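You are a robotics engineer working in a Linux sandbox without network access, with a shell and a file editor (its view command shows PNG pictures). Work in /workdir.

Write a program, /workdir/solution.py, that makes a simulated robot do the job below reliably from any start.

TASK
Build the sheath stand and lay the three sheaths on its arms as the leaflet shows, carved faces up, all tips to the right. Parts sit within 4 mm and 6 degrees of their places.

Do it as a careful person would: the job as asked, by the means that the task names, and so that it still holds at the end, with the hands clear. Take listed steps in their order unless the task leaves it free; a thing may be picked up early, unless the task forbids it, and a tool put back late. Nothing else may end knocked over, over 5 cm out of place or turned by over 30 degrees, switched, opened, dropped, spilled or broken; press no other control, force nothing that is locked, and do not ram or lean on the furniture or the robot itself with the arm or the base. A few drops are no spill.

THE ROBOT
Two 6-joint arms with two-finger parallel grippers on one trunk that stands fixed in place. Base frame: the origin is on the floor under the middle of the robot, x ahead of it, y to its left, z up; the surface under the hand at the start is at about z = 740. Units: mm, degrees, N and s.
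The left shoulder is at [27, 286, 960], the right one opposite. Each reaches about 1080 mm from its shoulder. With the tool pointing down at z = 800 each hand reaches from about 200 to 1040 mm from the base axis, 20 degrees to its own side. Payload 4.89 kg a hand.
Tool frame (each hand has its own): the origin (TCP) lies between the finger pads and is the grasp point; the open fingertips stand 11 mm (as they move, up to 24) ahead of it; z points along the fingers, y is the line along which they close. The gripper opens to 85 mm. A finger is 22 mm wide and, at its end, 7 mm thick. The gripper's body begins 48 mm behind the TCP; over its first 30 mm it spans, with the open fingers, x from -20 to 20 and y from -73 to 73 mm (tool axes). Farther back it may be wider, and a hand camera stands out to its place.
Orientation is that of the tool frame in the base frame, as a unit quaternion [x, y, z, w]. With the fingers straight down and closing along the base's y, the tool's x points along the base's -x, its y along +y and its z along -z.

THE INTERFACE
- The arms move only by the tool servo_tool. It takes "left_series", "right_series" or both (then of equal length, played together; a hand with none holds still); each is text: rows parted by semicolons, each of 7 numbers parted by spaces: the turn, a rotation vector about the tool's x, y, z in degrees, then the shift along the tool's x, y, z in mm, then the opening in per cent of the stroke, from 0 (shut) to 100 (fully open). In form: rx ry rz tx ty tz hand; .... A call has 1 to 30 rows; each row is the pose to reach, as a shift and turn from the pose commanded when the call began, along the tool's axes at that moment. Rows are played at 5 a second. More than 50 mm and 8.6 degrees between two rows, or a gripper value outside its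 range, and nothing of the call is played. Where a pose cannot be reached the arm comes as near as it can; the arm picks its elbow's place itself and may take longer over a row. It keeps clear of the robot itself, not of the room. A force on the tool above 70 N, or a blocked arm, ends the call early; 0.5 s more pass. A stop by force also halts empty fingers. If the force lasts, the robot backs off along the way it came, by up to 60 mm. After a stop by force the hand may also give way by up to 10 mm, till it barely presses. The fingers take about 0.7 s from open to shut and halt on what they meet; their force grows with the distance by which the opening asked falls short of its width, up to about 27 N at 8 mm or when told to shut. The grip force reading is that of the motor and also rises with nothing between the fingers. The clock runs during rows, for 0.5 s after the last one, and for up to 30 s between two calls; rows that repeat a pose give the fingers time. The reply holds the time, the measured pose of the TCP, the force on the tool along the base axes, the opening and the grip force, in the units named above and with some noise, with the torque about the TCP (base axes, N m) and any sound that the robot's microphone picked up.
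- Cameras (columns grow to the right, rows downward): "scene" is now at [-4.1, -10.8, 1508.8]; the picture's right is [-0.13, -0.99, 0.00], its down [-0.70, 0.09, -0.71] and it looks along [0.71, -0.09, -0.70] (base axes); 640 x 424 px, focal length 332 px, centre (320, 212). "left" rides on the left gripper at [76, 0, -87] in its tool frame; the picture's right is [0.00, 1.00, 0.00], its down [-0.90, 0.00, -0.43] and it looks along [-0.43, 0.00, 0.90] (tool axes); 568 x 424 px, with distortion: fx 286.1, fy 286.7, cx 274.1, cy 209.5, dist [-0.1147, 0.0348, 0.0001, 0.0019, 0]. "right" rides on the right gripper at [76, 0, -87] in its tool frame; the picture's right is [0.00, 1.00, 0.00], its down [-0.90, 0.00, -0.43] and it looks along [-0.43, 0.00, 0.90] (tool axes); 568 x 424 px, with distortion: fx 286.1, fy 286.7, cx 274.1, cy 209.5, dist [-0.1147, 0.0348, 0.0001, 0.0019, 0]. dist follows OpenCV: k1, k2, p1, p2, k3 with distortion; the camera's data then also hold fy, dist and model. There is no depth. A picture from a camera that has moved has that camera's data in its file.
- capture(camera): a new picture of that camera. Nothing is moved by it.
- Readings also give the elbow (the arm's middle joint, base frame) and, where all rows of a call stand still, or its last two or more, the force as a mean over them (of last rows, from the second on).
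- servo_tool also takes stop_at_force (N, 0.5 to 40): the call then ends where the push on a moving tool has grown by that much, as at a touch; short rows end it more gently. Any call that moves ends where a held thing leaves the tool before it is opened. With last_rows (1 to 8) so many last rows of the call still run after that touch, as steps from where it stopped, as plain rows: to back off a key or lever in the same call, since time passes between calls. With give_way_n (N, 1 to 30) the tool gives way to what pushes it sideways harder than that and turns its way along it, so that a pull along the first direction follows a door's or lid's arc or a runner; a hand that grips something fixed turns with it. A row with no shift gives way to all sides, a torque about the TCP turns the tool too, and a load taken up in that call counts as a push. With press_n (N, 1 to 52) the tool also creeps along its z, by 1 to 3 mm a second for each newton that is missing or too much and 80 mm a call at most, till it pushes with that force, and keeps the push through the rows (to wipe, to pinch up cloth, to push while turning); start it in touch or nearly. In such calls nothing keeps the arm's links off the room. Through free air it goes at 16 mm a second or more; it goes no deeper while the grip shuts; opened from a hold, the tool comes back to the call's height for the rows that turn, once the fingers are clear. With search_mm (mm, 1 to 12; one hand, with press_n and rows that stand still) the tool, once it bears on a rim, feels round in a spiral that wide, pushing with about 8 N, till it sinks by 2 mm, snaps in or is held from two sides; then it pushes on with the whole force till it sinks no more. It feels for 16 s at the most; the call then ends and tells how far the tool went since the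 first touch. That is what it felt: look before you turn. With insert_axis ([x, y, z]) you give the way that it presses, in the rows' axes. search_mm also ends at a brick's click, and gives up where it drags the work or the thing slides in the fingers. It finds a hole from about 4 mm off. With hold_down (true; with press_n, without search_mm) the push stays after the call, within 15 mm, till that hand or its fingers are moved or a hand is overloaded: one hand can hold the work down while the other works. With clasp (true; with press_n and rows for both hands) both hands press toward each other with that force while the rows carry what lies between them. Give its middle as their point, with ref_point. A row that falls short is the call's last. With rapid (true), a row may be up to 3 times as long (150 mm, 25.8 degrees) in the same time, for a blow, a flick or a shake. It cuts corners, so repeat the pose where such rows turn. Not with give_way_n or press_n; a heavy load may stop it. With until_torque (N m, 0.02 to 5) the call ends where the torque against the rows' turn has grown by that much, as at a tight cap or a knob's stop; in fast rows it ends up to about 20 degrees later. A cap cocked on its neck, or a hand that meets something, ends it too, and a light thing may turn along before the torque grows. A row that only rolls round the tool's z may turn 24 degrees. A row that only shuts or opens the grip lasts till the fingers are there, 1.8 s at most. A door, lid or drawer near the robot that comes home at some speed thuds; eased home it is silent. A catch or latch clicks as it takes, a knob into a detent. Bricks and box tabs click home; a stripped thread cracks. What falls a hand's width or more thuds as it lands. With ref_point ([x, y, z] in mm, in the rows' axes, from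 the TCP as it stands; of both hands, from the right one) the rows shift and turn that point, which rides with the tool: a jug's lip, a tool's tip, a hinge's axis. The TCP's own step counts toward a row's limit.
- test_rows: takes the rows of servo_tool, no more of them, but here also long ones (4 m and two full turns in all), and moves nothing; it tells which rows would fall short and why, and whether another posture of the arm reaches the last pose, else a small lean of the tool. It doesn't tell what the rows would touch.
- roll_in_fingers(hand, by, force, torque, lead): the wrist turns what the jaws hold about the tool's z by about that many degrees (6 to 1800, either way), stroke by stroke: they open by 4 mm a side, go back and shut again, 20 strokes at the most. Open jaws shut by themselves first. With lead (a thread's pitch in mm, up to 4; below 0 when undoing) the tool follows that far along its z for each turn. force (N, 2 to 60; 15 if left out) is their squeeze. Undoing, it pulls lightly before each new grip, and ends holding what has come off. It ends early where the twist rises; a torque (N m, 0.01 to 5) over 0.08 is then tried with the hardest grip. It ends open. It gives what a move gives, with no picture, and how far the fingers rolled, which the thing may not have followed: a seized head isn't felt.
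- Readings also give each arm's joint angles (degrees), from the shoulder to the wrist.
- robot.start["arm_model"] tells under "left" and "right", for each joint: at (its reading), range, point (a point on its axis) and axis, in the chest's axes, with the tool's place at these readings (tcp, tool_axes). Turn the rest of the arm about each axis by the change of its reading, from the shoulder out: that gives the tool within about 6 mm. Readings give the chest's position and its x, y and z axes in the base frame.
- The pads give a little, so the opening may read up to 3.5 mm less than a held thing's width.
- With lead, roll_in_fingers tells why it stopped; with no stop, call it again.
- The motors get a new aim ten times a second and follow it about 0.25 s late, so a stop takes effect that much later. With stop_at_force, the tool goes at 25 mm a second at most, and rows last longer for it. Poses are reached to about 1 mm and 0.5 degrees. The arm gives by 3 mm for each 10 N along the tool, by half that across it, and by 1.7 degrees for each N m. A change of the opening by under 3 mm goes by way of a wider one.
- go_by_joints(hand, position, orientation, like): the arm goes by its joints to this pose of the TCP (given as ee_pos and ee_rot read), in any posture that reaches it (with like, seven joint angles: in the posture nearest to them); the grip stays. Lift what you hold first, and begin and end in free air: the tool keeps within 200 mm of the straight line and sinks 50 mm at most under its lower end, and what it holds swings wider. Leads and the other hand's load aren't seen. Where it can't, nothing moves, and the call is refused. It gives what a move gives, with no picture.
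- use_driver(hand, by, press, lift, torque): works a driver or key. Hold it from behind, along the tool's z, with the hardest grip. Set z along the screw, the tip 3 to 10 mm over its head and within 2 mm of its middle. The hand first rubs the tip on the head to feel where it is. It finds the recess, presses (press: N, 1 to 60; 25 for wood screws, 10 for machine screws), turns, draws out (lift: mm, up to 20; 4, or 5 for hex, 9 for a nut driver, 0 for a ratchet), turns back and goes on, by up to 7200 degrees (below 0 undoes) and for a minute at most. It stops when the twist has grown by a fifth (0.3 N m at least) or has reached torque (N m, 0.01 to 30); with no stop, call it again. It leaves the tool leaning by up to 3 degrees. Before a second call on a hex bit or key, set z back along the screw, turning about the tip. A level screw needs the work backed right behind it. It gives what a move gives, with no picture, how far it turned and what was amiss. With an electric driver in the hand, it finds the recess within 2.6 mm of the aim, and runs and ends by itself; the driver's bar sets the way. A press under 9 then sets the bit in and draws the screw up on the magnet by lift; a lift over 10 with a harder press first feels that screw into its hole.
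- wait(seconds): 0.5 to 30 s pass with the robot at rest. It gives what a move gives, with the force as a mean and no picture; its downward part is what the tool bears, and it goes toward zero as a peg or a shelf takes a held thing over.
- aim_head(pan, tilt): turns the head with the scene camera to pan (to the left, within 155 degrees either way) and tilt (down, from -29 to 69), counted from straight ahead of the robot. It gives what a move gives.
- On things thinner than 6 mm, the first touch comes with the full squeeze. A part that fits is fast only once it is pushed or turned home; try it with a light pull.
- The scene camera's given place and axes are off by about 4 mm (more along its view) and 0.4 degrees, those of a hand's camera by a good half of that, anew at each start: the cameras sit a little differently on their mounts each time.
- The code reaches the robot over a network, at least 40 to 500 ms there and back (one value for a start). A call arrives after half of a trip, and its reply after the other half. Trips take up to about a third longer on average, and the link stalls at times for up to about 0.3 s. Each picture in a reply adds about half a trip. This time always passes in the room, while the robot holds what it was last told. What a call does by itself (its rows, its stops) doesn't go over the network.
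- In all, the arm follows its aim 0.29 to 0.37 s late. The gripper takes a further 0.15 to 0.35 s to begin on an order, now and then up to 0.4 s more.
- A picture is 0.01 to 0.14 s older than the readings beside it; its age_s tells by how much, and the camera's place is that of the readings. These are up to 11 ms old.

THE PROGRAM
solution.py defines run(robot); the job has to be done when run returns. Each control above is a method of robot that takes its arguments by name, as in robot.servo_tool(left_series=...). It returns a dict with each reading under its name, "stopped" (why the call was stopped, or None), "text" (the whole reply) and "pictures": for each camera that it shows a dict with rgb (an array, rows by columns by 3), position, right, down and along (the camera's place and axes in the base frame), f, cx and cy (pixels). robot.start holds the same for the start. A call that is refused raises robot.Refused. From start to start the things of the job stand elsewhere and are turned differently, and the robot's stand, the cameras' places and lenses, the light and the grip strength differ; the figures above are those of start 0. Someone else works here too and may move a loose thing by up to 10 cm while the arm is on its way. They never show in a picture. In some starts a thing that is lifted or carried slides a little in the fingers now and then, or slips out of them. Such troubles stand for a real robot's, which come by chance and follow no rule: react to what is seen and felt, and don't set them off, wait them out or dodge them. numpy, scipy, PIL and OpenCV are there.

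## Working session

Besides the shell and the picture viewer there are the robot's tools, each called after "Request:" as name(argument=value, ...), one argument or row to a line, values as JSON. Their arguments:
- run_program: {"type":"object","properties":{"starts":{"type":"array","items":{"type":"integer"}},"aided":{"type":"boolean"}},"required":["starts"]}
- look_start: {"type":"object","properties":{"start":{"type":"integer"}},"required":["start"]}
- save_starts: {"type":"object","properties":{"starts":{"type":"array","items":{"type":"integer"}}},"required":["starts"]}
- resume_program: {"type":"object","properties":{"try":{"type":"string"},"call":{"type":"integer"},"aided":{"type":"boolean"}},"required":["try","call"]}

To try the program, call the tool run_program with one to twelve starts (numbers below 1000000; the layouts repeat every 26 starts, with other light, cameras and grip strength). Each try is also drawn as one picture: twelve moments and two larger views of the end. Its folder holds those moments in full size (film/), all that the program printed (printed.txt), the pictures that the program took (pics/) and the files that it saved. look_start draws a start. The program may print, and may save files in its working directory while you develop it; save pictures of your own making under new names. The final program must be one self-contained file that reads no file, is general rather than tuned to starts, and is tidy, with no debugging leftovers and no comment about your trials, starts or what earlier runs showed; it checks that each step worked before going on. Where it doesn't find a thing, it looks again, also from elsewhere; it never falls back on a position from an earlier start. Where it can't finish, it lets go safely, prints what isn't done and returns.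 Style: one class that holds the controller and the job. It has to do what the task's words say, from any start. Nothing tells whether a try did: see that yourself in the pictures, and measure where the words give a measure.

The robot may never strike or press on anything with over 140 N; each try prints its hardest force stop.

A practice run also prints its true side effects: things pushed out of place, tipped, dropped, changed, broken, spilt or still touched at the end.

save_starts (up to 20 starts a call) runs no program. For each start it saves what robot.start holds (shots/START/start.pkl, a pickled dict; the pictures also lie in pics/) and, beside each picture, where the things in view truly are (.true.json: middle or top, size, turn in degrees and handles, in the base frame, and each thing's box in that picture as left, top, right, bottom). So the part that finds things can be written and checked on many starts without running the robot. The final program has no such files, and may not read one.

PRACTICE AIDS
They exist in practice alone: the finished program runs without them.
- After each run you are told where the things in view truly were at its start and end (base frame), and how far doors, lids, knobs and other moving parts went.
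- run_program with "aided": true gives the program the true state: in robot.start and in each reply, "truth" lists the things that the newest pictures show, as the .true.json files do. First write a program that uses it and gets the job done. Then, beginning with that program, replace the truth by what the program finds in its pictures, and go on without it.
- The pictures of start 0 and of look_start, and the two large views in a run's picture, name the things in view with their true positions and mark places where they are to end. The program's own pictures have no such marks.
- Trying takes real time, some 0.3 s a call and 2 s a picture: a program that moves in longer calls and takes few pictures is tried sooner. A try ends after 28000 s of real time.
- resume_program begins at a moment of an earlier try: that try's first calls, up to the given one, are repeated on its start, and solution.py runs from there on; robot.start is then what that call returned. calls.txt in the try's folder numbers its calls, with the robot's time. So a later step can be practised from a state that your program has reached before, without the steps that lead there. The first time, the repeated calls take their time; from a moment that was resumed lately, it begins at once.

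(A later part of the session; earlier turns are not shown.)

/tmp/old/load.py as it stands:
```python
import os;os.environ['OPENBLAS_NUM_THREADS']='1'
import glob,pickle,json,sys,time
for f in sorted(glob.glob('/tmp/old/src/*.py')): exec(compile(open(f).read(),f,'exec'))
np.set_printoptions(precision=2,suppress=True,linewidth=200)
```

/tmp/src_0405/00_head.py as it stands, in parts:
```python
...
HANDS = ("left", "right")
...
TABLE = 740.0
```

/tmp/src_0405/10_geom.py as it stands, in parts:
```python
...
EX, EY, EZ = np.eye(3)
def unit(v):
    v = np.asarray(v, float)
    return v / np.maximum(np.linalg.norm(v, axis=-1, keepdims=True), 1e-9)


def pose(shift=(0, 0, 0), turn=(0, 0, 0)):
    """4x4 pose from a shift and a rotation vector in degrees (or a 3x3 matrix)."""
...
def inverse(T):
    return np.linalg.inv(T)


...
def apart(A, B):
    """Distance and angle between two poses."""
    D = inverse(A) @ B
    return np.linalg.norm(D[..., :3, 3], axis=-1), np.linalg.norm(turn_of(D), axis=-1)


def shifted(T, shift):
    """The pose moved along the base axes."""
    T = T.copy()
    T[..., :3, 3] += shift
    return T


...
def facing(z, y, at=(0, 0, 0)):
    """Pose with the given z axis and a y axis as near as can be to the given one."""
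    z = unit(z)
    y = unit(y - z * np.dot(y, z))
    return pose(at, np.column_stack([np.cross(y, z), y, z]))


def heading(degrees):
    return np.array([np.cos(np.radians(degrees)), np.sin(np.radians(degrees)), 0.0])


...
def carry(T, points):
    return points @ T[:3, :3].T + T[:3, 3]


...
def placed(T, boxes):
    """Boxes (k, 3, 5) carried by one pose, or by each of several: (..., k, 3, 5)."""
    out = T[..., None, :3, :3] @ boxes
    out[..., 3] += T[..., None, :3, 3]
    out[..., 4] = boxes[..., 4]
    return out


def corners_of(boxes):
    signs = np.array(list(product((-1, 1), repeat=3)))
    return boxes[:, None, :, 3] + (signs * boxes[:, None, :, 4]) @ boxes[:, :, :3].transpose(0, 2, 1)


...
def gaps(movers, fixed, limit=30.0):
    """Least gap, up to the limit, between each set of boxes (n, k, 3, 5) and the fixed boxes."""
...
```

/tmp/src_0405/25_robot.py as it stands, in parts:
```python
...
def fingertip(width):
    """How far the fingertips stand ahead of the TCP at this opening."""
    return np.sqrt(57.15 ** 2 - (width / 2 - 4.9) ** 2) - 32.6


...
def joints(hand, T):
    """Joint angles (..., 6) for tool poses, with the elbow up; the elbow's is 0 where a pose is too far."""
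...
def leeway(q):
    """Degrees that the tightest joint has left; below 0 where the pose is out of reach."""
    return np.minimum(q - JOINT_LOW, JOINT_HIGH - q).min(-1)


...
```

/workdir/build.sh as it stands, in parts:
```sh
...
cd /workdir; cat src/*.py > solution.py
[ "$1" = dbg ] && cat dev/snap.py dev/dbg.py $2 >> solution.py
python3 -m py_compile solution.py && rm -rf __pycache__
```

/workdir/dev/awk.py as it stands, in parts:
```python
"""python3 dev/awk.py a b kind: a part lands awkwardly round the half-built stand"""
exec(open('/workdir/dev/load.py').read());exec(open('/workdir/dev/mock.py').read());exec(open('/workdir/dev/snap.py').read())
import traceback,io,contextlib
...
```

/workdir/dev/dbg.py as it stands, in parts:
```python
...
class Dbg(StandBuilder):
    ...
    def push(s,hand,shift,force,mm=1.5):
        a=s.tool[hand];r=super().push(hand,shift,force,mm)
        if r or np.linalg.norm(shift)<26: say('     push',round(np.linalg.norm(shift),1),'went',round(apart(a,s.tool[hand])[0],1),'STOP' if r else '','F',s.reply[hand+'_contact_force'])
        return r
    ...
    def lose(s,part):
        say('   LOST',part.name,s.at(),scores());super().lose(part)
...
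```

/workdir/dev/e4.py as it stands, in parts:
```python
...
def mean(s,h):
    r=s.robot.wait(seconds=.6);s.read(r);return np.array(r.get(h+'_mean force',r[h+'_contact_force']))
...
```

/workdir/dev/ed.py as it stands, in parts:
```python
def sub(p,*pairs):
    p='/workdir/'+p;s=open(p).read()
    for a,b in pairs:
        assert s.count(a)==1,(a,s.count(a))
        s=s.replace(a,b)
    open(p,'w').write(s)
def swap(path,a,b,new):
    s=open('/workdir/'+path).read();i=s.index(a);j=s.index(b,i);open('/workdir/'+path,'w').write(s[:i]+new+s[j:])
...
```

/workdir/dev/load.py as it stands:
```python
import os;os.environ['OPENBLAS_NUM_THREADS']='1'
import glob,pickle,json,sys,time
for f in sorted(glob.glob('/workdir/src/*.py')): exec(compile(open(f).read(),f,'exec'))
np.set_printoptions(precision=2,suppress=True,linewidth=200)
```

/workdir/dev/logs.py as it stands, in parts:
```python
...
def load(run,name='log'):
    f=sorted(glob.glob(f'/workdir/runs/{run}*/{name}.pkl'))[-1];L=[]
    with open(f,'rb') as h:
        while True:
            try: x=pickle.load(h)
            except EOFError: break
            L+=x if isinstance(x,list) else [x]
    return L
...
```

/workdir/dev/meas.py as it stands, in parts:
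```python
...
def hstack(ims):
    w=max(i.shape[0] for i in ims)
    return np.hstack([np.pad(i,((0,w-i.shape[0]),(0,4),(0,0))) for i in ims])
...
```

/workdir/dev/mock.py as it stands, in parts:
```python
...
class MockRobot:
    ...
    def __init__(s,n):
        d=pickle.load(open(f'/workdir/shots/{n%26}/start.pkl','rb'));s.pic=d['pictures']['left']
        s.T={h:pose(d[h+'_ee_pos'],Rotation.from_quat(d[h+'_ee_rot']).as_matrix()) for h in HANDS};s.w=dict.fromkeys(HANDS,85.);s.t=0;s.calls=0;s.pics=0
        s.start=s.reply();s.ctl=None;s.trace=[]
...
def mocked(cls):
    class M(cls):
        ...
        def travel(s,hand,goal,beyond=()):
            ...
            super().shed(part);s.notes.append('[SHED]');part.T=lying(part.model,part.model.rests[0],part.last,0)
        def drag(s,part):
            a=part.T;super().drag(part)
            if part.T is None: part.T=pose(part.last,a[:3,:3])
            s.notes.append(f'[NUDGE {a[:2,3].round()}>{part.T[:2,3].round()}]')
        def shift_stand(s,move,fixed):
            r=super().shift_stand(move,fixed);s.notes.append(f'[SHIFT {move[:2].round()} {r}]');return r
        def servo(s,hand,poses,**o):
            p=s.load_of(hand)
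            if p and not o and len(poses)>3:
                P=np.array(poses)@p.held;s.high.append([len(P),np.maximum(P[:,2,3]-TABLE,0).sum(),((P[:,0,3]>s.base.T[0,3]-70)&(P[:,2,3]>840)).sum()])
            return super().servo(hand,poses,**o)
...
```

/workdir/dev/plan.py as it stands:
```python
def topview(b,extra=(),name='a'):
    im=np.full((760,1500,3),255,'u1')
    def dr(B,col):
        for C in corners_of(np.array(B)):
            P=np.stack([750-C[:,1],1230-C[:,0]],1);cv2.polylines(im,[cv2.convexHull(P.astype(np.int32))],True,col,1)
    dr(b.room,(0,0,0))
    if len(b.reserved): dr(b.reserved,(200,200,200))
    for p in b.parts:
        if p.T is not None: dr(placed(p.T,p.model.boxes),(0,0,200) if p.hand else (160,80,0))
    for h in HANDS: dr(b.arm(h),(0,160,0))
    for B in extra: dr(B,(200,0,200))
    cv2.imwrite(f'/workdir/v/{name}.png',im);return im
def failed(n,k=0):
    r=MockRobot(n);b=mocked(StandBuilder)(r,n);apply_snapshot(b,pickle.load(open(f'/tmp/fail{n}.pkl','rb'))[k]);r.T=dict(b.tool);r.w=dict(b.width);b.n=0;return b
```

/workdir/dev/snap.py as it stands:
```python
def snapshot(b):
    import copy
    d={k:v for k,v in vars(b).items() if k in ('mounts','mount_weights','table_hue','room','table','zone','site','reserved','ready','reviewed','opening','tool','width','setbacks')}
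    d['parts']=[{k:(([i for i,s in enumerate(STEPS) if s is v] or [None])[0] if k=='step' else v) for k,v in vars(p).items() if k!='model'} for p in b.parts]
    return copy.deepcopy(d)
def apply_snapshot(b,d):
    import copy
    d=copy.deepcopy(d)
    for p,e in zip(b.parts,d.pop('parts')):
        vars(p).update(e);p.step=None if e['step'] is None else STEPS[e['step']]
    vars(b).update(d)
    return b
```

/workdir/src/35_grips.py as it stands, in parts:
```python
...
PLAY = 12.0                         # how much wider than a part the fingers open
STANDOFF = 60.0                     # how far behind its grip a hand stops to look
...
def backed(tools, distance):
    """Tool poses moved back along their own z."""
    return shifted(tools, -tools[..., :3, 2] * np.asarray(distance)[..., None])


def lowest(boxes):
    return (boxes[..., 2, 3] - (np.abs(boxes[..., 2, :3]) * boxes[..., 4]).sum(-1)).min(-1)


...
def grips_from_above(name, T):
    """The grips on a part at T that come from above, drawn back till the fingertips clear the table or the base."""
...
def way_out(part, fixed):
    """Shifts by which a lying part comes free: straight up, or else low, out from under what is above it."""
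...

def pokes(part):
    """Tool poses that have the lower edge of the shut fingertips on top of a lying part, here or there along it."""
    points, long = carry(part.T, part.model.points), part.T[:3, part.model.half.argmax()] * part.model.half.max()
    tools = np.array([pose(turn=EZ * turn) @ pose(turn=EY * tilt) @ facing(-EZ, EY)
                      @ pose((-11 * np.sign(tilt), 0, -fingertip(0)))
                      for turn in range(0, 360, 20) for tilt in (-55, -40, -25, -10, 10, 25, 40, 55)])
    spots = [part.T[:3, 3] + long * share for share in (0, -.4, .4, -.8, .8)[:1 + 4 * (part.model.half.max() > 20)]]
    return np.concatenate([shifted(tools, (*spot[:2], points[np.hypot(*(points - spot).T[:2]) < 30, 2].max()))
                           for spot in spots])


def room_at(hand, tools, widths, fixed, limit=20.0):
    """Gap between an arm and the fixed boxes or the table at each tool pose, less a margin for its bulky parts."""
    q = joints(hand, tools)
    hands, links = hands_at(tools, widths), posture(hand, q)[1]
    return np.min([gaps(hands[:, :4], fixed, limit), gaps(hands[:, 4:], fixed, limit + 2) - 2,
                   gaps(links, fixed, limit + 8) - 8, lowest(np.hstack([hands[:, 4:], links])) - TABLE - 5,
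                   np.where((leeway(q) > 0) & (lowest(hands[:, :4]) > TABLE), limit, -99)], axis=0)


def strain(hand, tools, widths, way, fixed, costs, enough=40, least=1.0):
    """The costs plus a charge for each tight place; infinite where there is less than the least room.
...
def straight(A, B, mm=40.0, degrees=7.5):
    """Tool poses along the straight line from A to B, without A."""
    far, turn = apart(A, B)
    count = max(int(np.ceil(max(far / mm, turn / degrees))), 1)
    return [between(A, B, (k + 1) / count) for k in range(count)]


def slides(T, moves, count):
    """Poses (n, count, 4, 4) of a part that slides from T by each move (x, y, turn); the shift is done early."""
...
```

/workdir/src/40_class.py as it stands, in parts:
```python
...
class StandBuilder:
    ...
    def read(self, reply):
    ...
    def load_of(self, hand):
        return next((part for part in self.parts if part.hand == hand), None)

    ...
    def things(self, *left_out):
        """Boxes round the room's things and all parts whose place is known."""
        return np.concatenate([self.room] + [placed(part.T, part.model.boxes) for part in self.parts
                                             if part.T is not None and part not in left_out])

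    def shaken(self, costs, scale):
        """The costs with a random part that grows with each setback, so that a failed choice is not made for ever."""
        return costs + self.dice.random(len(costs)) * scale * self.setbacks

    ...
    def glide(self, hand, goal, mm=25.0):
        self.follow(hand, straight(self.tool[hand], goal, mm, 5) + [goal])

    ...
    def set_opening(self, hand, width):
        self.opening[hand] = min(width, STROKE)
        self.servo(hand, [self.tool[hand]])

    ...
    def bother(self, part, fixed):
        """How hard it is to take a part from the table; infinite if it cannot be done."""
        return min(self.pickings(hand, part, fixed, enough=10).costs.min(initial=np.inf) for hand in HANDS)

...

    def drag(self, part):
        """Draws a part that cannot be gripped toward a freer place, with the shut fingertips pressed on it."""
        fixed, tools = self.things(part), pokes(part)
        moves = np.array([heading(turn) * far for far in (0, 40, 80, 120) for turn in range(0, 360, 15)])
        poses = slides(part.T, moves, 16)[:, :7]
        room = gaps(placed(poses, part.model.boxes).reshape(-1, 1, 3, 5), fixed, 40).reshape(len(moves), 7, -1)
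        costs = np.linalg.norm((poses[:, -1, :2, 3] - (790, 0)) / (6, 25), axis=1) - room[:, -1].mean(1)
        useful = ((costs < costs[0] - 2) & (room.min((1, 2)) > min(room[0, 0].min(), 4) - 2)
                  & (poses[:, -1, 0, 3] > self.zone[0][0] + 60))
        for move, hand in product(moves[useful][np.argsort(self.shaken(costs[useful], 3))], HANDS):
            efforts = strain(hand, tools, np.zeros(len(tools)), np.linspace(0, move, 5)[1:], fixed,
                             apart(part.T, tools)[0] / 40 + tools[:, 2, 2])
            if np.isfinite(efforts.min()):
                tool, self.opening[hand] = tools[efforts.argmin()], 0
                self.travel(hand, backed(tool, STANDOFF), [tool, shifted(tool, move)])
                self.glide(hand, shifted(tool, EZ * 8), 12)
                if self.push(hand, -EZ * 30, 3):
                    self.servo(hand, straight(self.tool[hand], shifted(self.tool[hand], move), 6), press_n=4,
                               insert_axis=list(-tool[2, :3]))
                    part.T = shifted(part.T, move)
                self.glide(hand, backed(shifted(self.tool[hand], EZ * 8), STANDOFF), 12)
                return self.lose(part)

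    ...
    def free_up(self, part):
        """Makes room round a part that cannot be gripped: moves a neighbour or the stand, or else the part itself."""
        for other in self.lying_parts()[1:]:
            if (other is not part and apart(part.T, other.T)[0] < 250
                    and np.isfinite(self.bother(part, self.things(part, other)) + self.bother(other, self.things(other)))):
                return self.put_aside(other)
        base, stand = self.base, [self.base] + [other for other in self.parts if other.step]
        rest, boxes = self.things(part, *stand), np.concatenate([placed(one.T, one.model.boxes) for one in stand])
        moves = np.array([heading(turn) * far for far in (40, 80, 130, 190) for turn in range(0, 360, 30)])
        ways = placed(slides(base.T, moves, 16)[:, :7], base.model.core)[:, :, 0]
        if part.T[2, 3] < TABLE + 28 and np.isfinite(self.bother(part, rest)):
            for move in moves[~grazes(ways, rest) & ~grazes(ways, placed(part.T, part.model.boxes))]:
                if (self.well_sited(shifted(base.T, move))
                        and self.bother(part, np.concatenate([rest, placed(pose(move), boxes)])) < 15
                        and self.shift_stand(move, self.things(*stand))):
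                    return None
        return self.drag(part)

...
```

```bash
cd /workdir; cat > /tmp/e.py <<'EOF'
exec(open('/workdir/dev/ed.py').read())
G='src/35_grips.py'
swap(G,'def pokes(part):','def room_at(','''def pokes(spots):
    """Tool poses, turned and tilted in many ways, that have the lower edge of the shut fingertips at one of the spots."""
    tools = np.array([pose(turn=EZ * turn) @ pose(turn=EY * tilt) @ facing(-EZ, EY)
                      @ pose((-11 * np.sign(tilt), 0, -fingertip(0)))
                      for turn in range(0, 360, 20) for tilt in (-55, -40, -25, -10, 10, 25, 40, 55)])
    return np.concatenate([shifted(tools, spot) for spot in spots])


def spots_behind(part, move):
    """Places for a fingertip that is to push a lying part along."""
    points, back = carry(part.T, part.model.points), -unit(move)
    middle = carry(part.T, part.model.balance)
    reach = ((points - middle) @ back)[np.abs((points - middle) @ np.cross(EZ, back)) < 11].max()
    return [(*(middle + back * (reach + gap))[:2], points[:, 2].min() + 2) for gap in (17, 30)]


def spots_on(part):
    """Places along the top of a lying part for a fingertip that is to draw it along."""
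    points, long = carry(part.T, part.model.points), part.T[:3, part.model.half.argmax()] * part.model.half.max()
    return [(*spot[:2], points[np.hypot(*(points - spot).T[:2]) < 30, 2].max())
            for spot in part.T[:3, 3] + np.outer((0, -.4, .4, -.8, .8), long)]


''')
swap(C,'    def drag(self, part):','    def shift_stand(','''    def nudge(self, part):
        """Moves a part that cannot be gripped toward a freer place: the shut fingertips push it, or else press and draw it."""
        fixed = self.things(part)
        moves = np.array([heading(turn) * far for far in (0, 40, 80, 120) for turn in range(0, 360, 15)])
        poses = shifted(slides(part.T, moves, 16)[:, :7], EZ)
        beside = fixed[corners_of(fixed)[..., 2].max(1) > lowest(placed(part.T, part.model.boxes)) + 3]
        room = gaps(placed(poses, part.model.boxes).reshape(-1, 1, 3, 5), beside, 50).reshape(len(moves), 7, -1)
        costs = np.linalg.norm((poses[:, -1, :2, 3] - (790, 0)) / (6, 25), axis=1) - room[:, -1].mean(1)
        useful = ((costs < costs[0] - 2) & (room.min((1, 2)) > min(room[0, 0].min(), 4) - 2)
                  & (poses[:, -1, 0, 3] > self.zone[0][0] + 100))
        moves = moves[useful][np.argsort(self.shaken(costs[useful], 3))]
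        for pressing, move, hand in product((False, True), moves, HANDS):
            tools = pokes(spots_on(part) if pressing else spots_behind(part, move))
            move, shut = move + unit(move) * 12 * (not pressing), np.zeros(len(tools))
            efforts = apart(part.T, tools)[0] / 40 + tools[:, 2, 2]
            efforts = efforts if pressing else strain(hand, tools, shut, [0 * EZ], self.things(), efforts, 300)
            efforts = strain(hand, tools, shut, np.linspace(0, move, 5)[1:], fixed, efforts)
            if np.isfinite(efforts.min()):
                tool = tools[efforts.argmin()]
                self.set_opening(hand, 0)
                self.travel(hand, backed(tool, STANDOFF), [tool, shifted(tool, move)])
                self.glide(hand, shifted(backed(tool, 25 * (not pressing)), EZ * 8 * pressing), 12)
                if pressing and self.push(hand, -EZ * 30, 3):
                    self.servo(hand, straight(self.tool[hand], shifted(self.tool[hand], move), 6), press_n=4,
                               insert_axis=list(-tool[2, :3]))
                elif not pressing and not self.push(hand, (tool - self.tool[hand])[:3, 3], 5, 4):
                    self.push(hand, move, 8, 4)
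                part.T = shifted(part.T, (self.tool[hand] - tool)[:3, 3] * (1, 1, 0))
                self.glide(hand, backed(shifted(self.tool[hand], EZ * 8), STANDOFF), 12)
                return self.lose(part)
        return None

''')
sub(C,('return self.drag(part)','return self.nudge(part)'))
sub('dev/mock.py',('''        def drag(s,part):
            a=part.T;super().drag(part)
            if part.T is None: part.T=pose(part.last,a[:3,:3])
''','''        def nudge(s,part):
            a=part.T;s.robot.closing=0;s.pressed='';super().nudge(part);s.notes.append(s.pressed)
            if part.T is None:
                part.T=pose(part.last,a[:3,:3])
                if a[2,3]>TABLE+28 and (np.abs(carry(inverse(s.base.T),part.T[:3,3]))>s.base.model.half)[:2].any():
                    part.T[2,3]-=28
                    while gaps(placed(part.T,part.model.boxes)[None],placed(s.base.T,s.base.model.core))[0]<0: part.T=shifted(part.T,unit(part.last-a[:3,3])*2)
'''),("            p=s.load_of(hand)\n","            p=s.load_of(hand)\n            if 'press_n' in o: s.pressed='P'\n"),('s.calls=0;s.pics=0','s.calls=0;s.pics=0;s.closing=0'))
sub('dev/dbg.py',("def drag(s,part)","def nudge(s,part)"),("super().drag(part)","super().nudge(part)"))
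EOF
python3 /tmp/e.py; (timeout 570 python3 dev/awk.py 0 24 finial > /tmp/m1.txt 2>&1 &  timeout 570 python3 dev/awk.py 30 50 arm > /tmp/m2.txt 2>&1; wait); cut -c1-330 /tmp/m1.txt /tmp/m2.txt
```

```text
== 0: FAILED top 9 [38.  6.] at [882. -85.] lx 1058 cpu 105 [NUDGE [882. -85.]>[882. -85.]]|| | [NUDGE [882. -85.]>[882. -85.]]|| | [NUDGE [882. -85.]>[882. -85.]]|| | [NUDGE [882. -85.]>[882. -85.]]|| | [NUDGE [882. -85.]>[882. -85.]]|| | [NUDGE [882. -85.]>[882. -85.]]|| | 
== 1: ok     edge 10 [141.  19.] at [877. -52.] lx 1138 cpu 47  fin:r(down 698,314)|the finial had to be laid down for another grip |  fin:l
== 2: ok     edge 10 [-142.   25.] at [929. 114.] lx 1044 cpu 3  upr:l[SHIFT [-35. -20.] True]|| |  fin:l
== 3: ok     edge 10 [-143.    0.] at [839.  89.] lx 1076 cpu 4  fin:l
== 4: ok     behind 10 [182. 166.] at [1071. -282.] lx 1087 cpu 2  fin:r
== 5: ok     top 10 [106.  35.] at [873.   8.] lx 1046 cpu 48  fin:r(down 656,164)|the finial had to be laid down for another grip |  fin:r
== 6: FAILED top 10 [ 44. -23.] at [852. -74.] lx 1107 cpu 52 [NUDGE [852. -74.]>[852. -74.]]|| | [NUDGE [852. -74.]>[852. -74.]]|| | [NUDGE [852. -74.]>[852. -74.]]|| | [NUDGE [852. -74.]>[852. -74.]]|| | [NUDGE [852. -74.]>[852. -74.]]|| | [NUDGE [852. -74.]>[852. -74.]]|| | 
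== 7: ok     edge 10 [-107.   86.] at [956. 194.] lx 1045 cpu 48  upr:l[SHIFT [-35.  20.] True]|| |  fin:l(down 630,66)|the finial had to be laid down for another grip |  fin:r
== 8: ok     top 10 [ 36. -54.] at [810.  65.] lx 1042 cpu 3  fin:r
== 9: ok     behind 10 [101. 144.] at [1042. -139.] lx 1059 cpu 52  upr:l[SHIFT [ 0. 80.] True]|| |  fin:r(down 669,26)|the finial had to be laid down for another grip |  fin:r
== 10: ok     behind 10 [ -9. 124.] at [1020.  -35.] lx 1058 cpu 6  upr:l[SHIFT [-80.   0.] True]|| |  fin:l
== 11: ok     edge 10 [141.  -0.] at [ 861. -141.] lx 1053 cpu 55  fin:r(down 638,-10)|the finial had to be laid down for another grip |  fin:r
== 12: ok     edge 9 [-71.  90.] at [960. 150.] lx 1046 cpu 2  upr:l[SHIFT [-40. -69.] True]|| |  fin:l
== 13: FAILED top 10 [-118.   -3.] at [922.  97.] lx 1040 cpu 35 [NUDGE [922.  97.]>[922.  97.]]|| | [NUDGE [922.  97.]>[922.  97.]]|| | [NUDGE [922.  97.]>[922.  97.]]|| | [NUDGE [922.  97.]>[922.  97.]]|| | [NUDGE [922.  97.]>[922.  97.]]|| | [NUDGE [922.  97.]>[922.  97.]]|| | 
== 14: ok     edge 9 [-106.  -87.] at [805. 118.] lx 1043 cpu 2  fin:l
== 15: FAILED top 10 [ 2. 30.] at [906.  -2.] lx 1040 cpu 8 [NUDGE [906.  -2.]>[906.  -2.]]|| | [NUDGE [906.  -2.]>[906.  -2.]]|| | [NUDGE [906.  -2.]>[906.  -2.]]|| | [NUDGE [906.  -2.]>[906.  -2.]]|| | [NUDGE [906.  -2.]>[906.  -2.]]|| | [NUDGE [906.  -2.]>[906.  -2.]]|| | 
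== 16: ok     behind 10 [165.  93.] at [ 947. -190.] lx 1043 cpu 1  fin:r
== 17: ok     edge 10 [-138.   87.] at [943.  37.] lx 1043 cpu 42  fin:l(down 653,-124)|the finial had to be laid down for another grip |  fin:r
== 18: ok     behind 10 [-138.  123.] at [1021.  191.] lx 1040 cpu 43  upr:l[SHIFT [-35. -20.] True]|| |  fin:l(down 625,50)|the finial had to be laid down for another grip |  fin:l
== 30: FAILED behind 3 [157.  77.] at [ 982. -257.] lx 1087 cpu 21 [NUDGE [ 982. -257.]>[ 982. -257.]]|| | [NUDGE [ 982. -257.]>[ 982. -257.]]|| | [NUDGE [ 982. -257.]>[ 982. -257.]]|| | [NUDGE [ 982. -257.]>[ 982. -257.]]|| | [NUDGE [ 982. -257.]>[ 982. -257.]]|| | [NUDGE [ 982. -257.]>[ 982. -257.]]|| | 
== 31: FAILED edge 6 [ 66. 113.] at [959.  27.] lx 1046 cpu 16 [NUDGE [959.  27.]>[959.  27.]]|| | [NUDGE [959.  27.]>[959.  27.]]|| | [NUDGE [959.  27.]>[959.  27.]]|| | [NUDGE [959.  27.]>[959.  27.]]|| | [NUDGE [959.  27.]>[959.  27.]]|| | [NUDGE [959.  27.]>[959.  27.]]|| | 
== 32: ok     behind 4 [-151.  142.] at [1006.  159.] lx 1107 cpu 20  arm:l(down 667,33)|the arm had to be laid down for another grip |  arm:l>r
== 33: FAILED behind 4 [ -2. 122.] at [993.  33.] lx 1045 cpu 8 [NUDGE [993.  33.]>[993.  33.]]|| | [NUDGE [993.  33.]>[993.  33.]]|| | [NUDGE [993.  33.]>[993.  33.]]|| | [NUDGE [993.  33.]>[993.  33.]]|| | [NUDGE [993.  33.]>[993.  33.]]|| | [NUDGE [993.  33.]>[993.  33.]]|| | 
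== 34: FAILED behind 3 [-31. 154.] at [1006.   92.] lx 1042 cpu 17 [NUDGE [1006.   92.]>[1006.   92.]]|| | [NUDGE [1006.   92.]>[1006.   92.]]|| | [NUDGE [1006.   92.]>[1006.   92.]]|| | [NUDGE [1006.   92.]>[1006.   92.]]|| | [NUDGE [1006.   92.]>[1006.   92.]]|| | [NUDGE [1006.   92.]>[1006.   92.]]|| | 
== 35: ok     edge 4 [  22. -113.] at [759. -47.] lx 1059 cpu 5  arm:l>r
== 36: FAILED behind 8 [164. 134.] at [1014. -164.] lx 1058 cpu 20 [NUDGE [1014. -164.]>[1014. -164.]]|| | [NUDGE [1014. -164.]>[1014. -164.]]|| | [NUDGE [1014. -164.]>[1014. -164.]]|| | [NUDGE [1014. -164.]>[1014. -164.]]|| | [NUDGE [1014. -164.]>[1014. -164.]]|| | [NUDGE [1014. -164.]>[1014. -164.]]|| | 
== 37: ok     edge 8 [ 85. -85.] at [789. -39.] lx 1053 cpu 3  upr:l[SHIFT [40.  0.] True]|| |  arm:r
== 38: FAILED top 5 [-104.  -16.] at [850.  53.] lx 1046 cpu 32 [NUDGE [850.  53.]>[850.  53.]]|| | [NUDGE [850.  53.]>[850.  53.]]|| | [NUDGE [850.  53.]>[850.  53.]]|| | [NUDGE [850.  53.]>[850.  53.]]|| | [NUDGE [850.  53.]>[850.  53.]]|| | [NUDGE [850.  53.]>[850.  53.]]|| | 
== 39: ok     behind 8 [121. 125.] at [ 988. -167.] lx 1040 cpu 2  upr:l[SHIFT [ 0. 40.] True]|| |  arm:r
== 40: FAILED behind 6 [ 92. 113.] at [994. -91.] lx 1043 cpu 4 [NUDGE [994. -91.]>[994. -91.]]|| | [NUDGE [994. -91.]>[994. -91.]]|| | [NUDGE [994. -91.]>[994. -91.]]|| | [NUDGE [994. -91.]>[994. -91.]]|| | [NUDGE [994. -91.]>[994. -91.]]|| | [NUDGE [994. -91.]>[994. -91.]]|| | 
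== 41: ok     top 6 [ 23. -33.] at [842. -23.] lx 1040 cpu 5  arm:l>r
== 42: ok     edge 3 [-67. -85.] at [796.  44.] lx 1043 cpu 7  upr:l[SHIFT [35. 20.] True]|| |  arm:l>r
== 43: ok     edge 6 [ 151. -106.] at [ 775. -267.] lx 1043 cpu 6  arm:r>l
== 44: ok     edge 7 [-46. -92.] at [819.  73.] lx 1040 cpu 1  arm:l
== 45: ok     behind 8 [-142.  130.] at [986.  55.] lx 1040 cpu 5  upr:l[SHIFT [-35. -20.] True]|| |  arm:l>r
== 46: FAILED top 4 [26.  8.] at [ 901. -111.] lx 1072 cpu 19 [NUDGE [ 901. -111.]>[ 901. -111.]]|| | [NUDGE [ 901. -111.]>[ 901. -111.]]|| | [NUDGE [ 901. -111.]>[ 901. -111.]]|| | [NUDGE [ 901. -111.]>[ 901. -111.]]|| | [NUDGE [ 901. -111.]>[ 901. -111.]]|| | [NUDGE [ 901. -111.]>[ 901. -111.]]|| | 
== 47: FAILED top 3 [-24.  32.] at [919.  74.] lx 1053 cpu 17 [NUDGE [919.  74.]>[919.  74.]]|| | [NUDGE [919.  74.]>[919.  74.]]|| | [NUDGE [919.  74.]>[919.  74.]]|| | [NUDGE [919.  74.]>[919.  74.]]|| | [NUDGE [919.  74.]>[919.  74.]]|| | [NUDGE [919.  74.]>[919.  74.]]|| | 
== 48: FAILED behind 3 [-40. 167.] at [1036.   60.] lx 1055 cpu 26 [NUDGE [1036.   60.]>[1036.   60.]]|| | [NUDGE [1036.   60.]>[1036.   60.]]|| | [NUDGE [1036.   60.]>[1036.   60.]]|| | [NUDGE [1036.   60.]>[1036.   60.]]|| | [NUDGE [1036.   60.]>[1036.   60.]]|| | [NUDGE [1036.   60.]>[1036.   60.]]|| | 
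== 49: ok     behind 3 [-184.   71.] at [874. 195.] lx 1041 cpu 4  arm:l>r
```

```bash
cd /workdir; cat > dev/t.py <<'EOF'
exec(open('/workdir/dev/load.py').read());exec(open('/workdir/dev/mock.py').read());exec(open('/workdir/dev/snap.py').read());exec(open('/workdir/dev/plan.py').read())
ims=[]
for n,name in ((30,'arm'),(31,'arm'),(33,'arm'),(36,'arm'),(46,'arm'),(0,'finial'),(6,'finial'),(13,'finial'),(15,'finial')):
    b=failed(n);part=[p for p in b.parts if p.name==name and p.step is None][0]
    im=topview(b);ims.append(cv2.resize(im[100:540,450:1050],None,fx=1,fy=1))
    base, stand = b.base, [b.base] + [other for other in b.parts if other.step]
    rest=b.things(part,*stand)
    print(n,part.T[:3,3],part.T[2,:3],'bother alone',b.bother(part,b.room),'without stand',b.bother(part,rest))
    fixed=b.things(part)
    moves = np.array([heading(turn) * far for far in (0, 40, 80, 120) for turn in range(0, 360, 15)])
    poses = shifted(slides(part.T, moves, 16)[:, :7], EZ)
    beside = fixed[corners_of(fixed)[..., 2].max(1) > lowest(placed(part.T, part.model.boxes)) + 3]
    room = gaps(placed(poses, part.model.boxes).reshape(-1, 1, 3, 5), beside, 50).reshape(len(moves), 7, -1)
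    costs = np.linalg.norm((poses[:, -1, :2, 3] - (790, 0)) / (6, 25), axis=1) - room[:, -1].mean(1)
    useful = ((costs < costs[0] - 2) & (room.min((1, 2)) > min(room[0, 0].min(), 4) - 2)& (poses[:, -1, 0, 3] > b.zone[0][0] + 100))
    print('  useful',useful.sum(),[ (h,np.isfinite(strain(h,t,np.zeros(len(t)),[0*EZ],fixed,np.zeros(len(t)),999)).sum(),(leeway(joints(h,t))>2).sum()) for h in HANDS for t in [pokes(spots_on(part)[:1])]])
cv2.imwrite('/workdir/v/a.png',np.vstack([np.hstack(ims[i:i+3]) for i in (0,3,6)]))
EOF
python3 dev/t.py
```

```text
30 [ 982.14 -257.27  745.  ] [1. 0. 0.] bother alone inf without stand inf
  useful 19 [('left', np.int64(0), np.int64(0)), ('right', np.int64(15), np.int64(56))]
31 [958.55  27.2  745.  ] [-1.  0.  0.] bother alone 3.68821503798123 without stand 3.68821503798123
  useful 7 [('left', np.int64(0), np.int64(31)), ('right', np.int64(0), np.int64(29))]
33 [993.09  32.6  751.5 ] [0. 0. 1.] bother alone 4.183713645572303 without stand 4.183713645572303
  useful 4 [('left', np.int64(0), np.int64(23)), ('right', np.int64(0), np.int64(14))]
36 [1014.15 -164.01  745.  ] [1. 0. 0.] bother alone inf without stand inf
  useful 27 [('left', np.int64(0), np.int64(0)), ('right', np.int64(6), np.int64(30))]
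46 [ 900.95 -110.87  773.  ] [1. 0. 0.] bother alone 1.1761841539780016 without stand 1.1761841539780016
  useful 16 [('left', np.int64(0), np.int64(29)), ('right', np.int64(0), np.int64(69))]
0 [881.79 -84.92 779.  ] [1. 0. 0.] bother alone 1.1572446117436053 without stand 1.1572446117436053
  useful 35 [('left', np.int64(0), np.int64(40)), ('right', np.int64(0), np.int64(69))]
6 [851.82 -73.81 779.  ] [1. 0. 0.] bother alone 1.1296898625379366 without stand 1.1296898625379366
  useful 47 [('left', np.int64(3), np.int64(54)), ('right', np.int64(3), np.int64(82))]
13 [922.12  96.61 779.  ] [1. 0. 0.] bother alone 1.2213710053186433 without stand 1.2213710053186433
  useful 41 [('left', np.int64(19), np.int64(61)), ('right', np.int64(0), np.int64(29))]
15 [906.11  -2.3  779.  ] [1. 0. 0.] bother alone 1.2735362400973225 without stand 1.2735362400973225
  useful 3 [('left', np.int64(0), np.int64(52)), ('right', np.int64(0), np.int64(54))]
```

View /workdir/v/a.png

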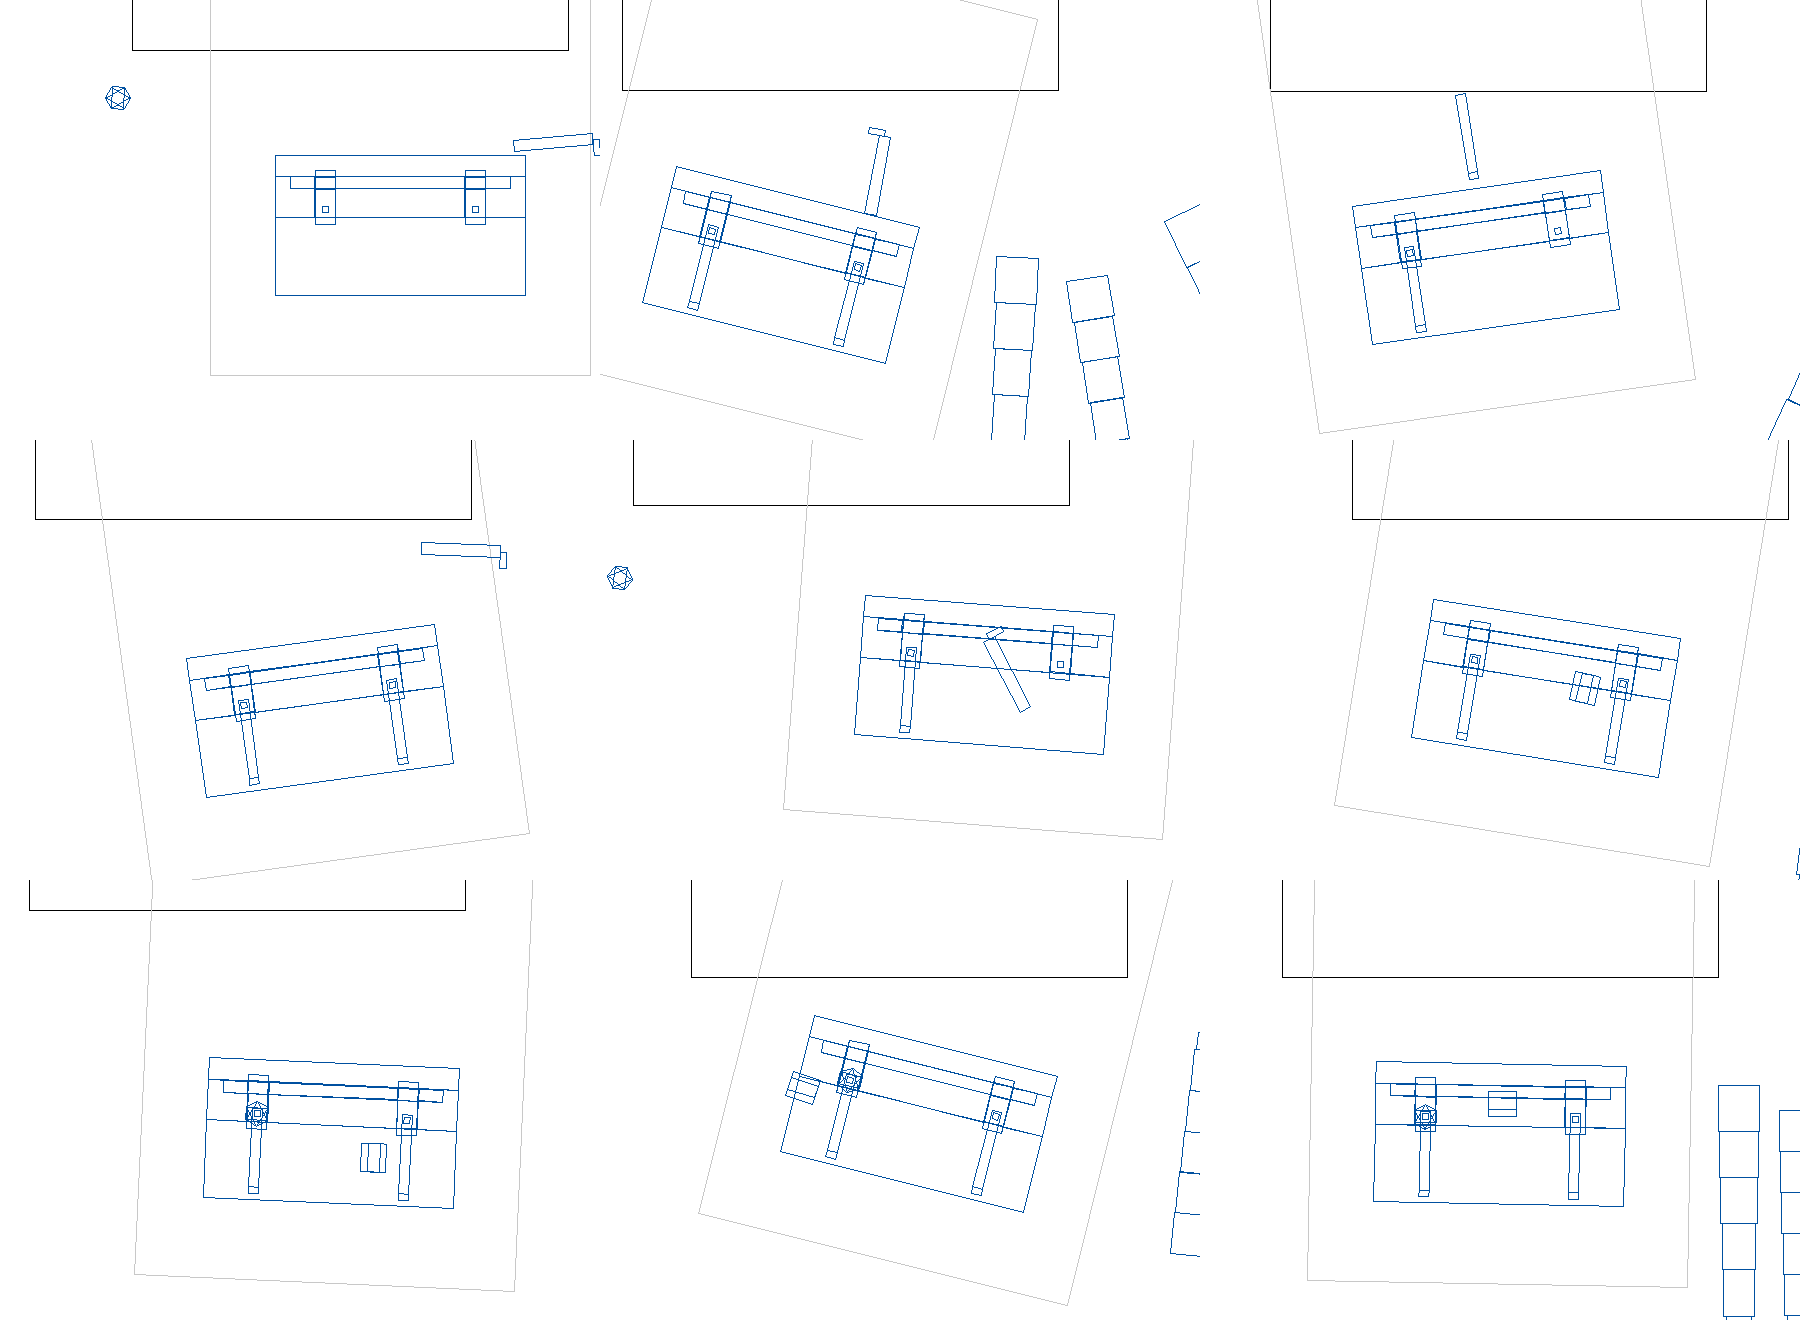

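```bash
cd /workdir; cat > dev/t.py <<'EOF'
exec(open('/workdir/dev/load.py').read());exec(open('/workdir/dev/mock.py').read());exec(open('/workdir/dev/snap.py').read());exec(open('/workdir/dev/plan.py').read())
for n,name in ((13,'finial'),(6,'finial'),(0,'finial'),(15,'finial'),(46,'arm')):
    b=failed(n);part=[p for p in b.parts if p.name==name and p.step is None][0];fixed=b.things(part)
    g=grips_from_above(name,part.T);tools=part.T@g.tools
    print(n,len(tools),way_out(part,fixed).ravel())
    for h in HANDS:
        lw=leeway(joints(h,tools));r=np.array([room_at(h,backed(tools,k),g.widths+PLAY,fixed) for k in (0,20,40,60)]+[room_at(h,shifted(tools,s),g.widths,fixed) for s in way_out(part,fixed)])
        for k in np.argsort(-r.min(0))[:3]: print('  ',h,g.widths[k],(inverse(b.base.T)@tools[k])[:3,2],(inverse(b.base.T)@tools[k])[:3,0],round(lw[k]),r[:,k].round())
EOF
python3 dev/t.py
```

```text
13 752 [ 0  0 20  0  0 45]
   left 22 [ 0.21  0.48 -0.85] [-0.98  0.16 -0.15] 46 [-2.  5.  5.  9.  0. -3.]
   left 22 [ 0.21  0.48 -0.85] [-0.98  0.16 -0.15] 46 [-2.  5.  5.  9.  0. -3.]
   left 22 [ 0.04  0.5  -0.87] [ 1.   -0.07  0.  ] 46 [ -2.   1.   1.   5.  -2. -10.]
   right 29 [ 0.06  0.86 -0.5 ] [0.04 0.5  0.87] 6 [-15.  -9.   5.  10. -15.  -6.]
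   right 29 [ 0.06  0.86 -0.5 ] [-0.04 -0.5  -0.87] 6 [-15.  -9.   5.  10. -15.  -6.]
   right 29 [ 0.05  0.64 -0.77] [0.05 0.76 0.64] 0 [-15. -15.  -8.   1. -12. -15.]
6 752 [ 0  0 20  0  0 45]
   left 29 [ 0.17  0.   -0.98] [0.98 0.01 0.17] 4 [-10. -11.  -0.  -0. -12.  -0.]
   left 22 [-0.01  0.64 -0.77] [ 0.01 -0.77 -0.64] 39 [-13. -12.  -3.  -3. -12.  -7.]
   left 22 [-0.01  0.64 -0.77] [-0.01  0.77  0.64] 11 [-13. -12.  -3.  -3. -12.  -7.]
   right 29 [ 0.17  0.   -0.98] [0.98 0.01 0.17] 17 [-10. -11.  -0.  -0. -12.  -0.]
   right 29 [ 0.17  0.   -0.98] [0.98 0.01 0.17] 17 [-10. -11.  -0.  -0. -12.  -0.]
   right 29 [ 0.17  0.   -0.98] [0.98 0.01 0.17] 18 [-10. -11.  -0.  -0. -12.  -0.]
0 752 [ 0  0 20  0  0 45]
   left 22 [ 0.42  0.62 -0.66] [ 0.28 -0.78 -0.56] 37 [-11.  -1.  -2.  -5.  -2.  -0.]
   left 22 [ 0.42  0.62 -0.66] [-0.28  0.78  0.56] 16 [-11.  -2.  -5.  -9.  -2.  -0.]
   left 22 [ 0.42  0.62 -0.66] [-0.28  0.78  0.56] 16 [-11.  -2.  -5.  -9.  -2.  -0.]
   right 22 [ 0.42  0.62 -0.66] [-0.28  0.78  0.56] 8 [-11.  -2.  -5.  -9.  -2.  -0.]
   right 22 [ 0.42  0.62 -0.66] [ 0.28 -0.78 -0.56] 11 [-11.  -1.  -2.  -5.  -2.  -0.]
   right 22 [ 0.42  0.62 -0.66] [ 0.28 -0.78 -0.56] 11 [-11.  -1.  -2.  -5.  -2.  -0.]
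15 752 [ 0  0 20  0  0 45]
   left 29 [-0.01  0.77 -0.64] [-0.01  0.64  0.77] 7 [-2.  0. -4. -0. -2. -2.]
   left 29 [-0.01  0.77 -0.64] [ 0.01 -0.64 -0.77] 37 [-2.  0. -4. -0. -2. -2.]
   left 29 [-0.01  0.77 -0.64] [-0.01  0.64  0.77] 7 [-2. -1. -4.  1. -2. -2.]
   right 29 [-0.01  0.77 -0.64] [-0.01  0.64  0.77] 6 [-2.  0. -4. -0. -2. -2.]
   right 29 [-0.01  0.77 -0.64] [ 0.01 -0.64 -0.77] 38 [-2.  0. -4. -0. -2. -2.]
   right 29 [-0.01  0.77 -0.64] [-0.01  0.64  0.77] 6 [-2. -1. -4.  1. -2. -2.]
46 144 [ 0  0 20  0  0 45]
   left 12 [-0.41  0.65 -0.64] [-0.34  0.54  0.77] 1 [-11.   2.  12.  20.  -3.  -3.]
   left 12 [-0.41  0.65 -0.64] [ 0.34 -0.54 -0.77] 5 [-11.   2.  15.  20.   9.  10.]
   left 12 [-0.41  0.65 -0.64] [-0.34  0.54  0.77] 5 [-11.   2.  15.  20.   9.  10.]
   right 12 [-0.18  0.29 -0.94] [-0.5   0.8   0.34] 8 [-3.  3.  9. 11. -1. -1.]
   right 12 [-0.18  0.29 -0.94] [ 0.5  -0.8  -0.34] 51 [-3.  3.  9. 14. -1. -1.]
   right 12 [-0.18  0.29 -0.94] [ 0.5  -0.8  -0.34] 50 [-10.  -1.   5.  11.  -5.  -5.]
```

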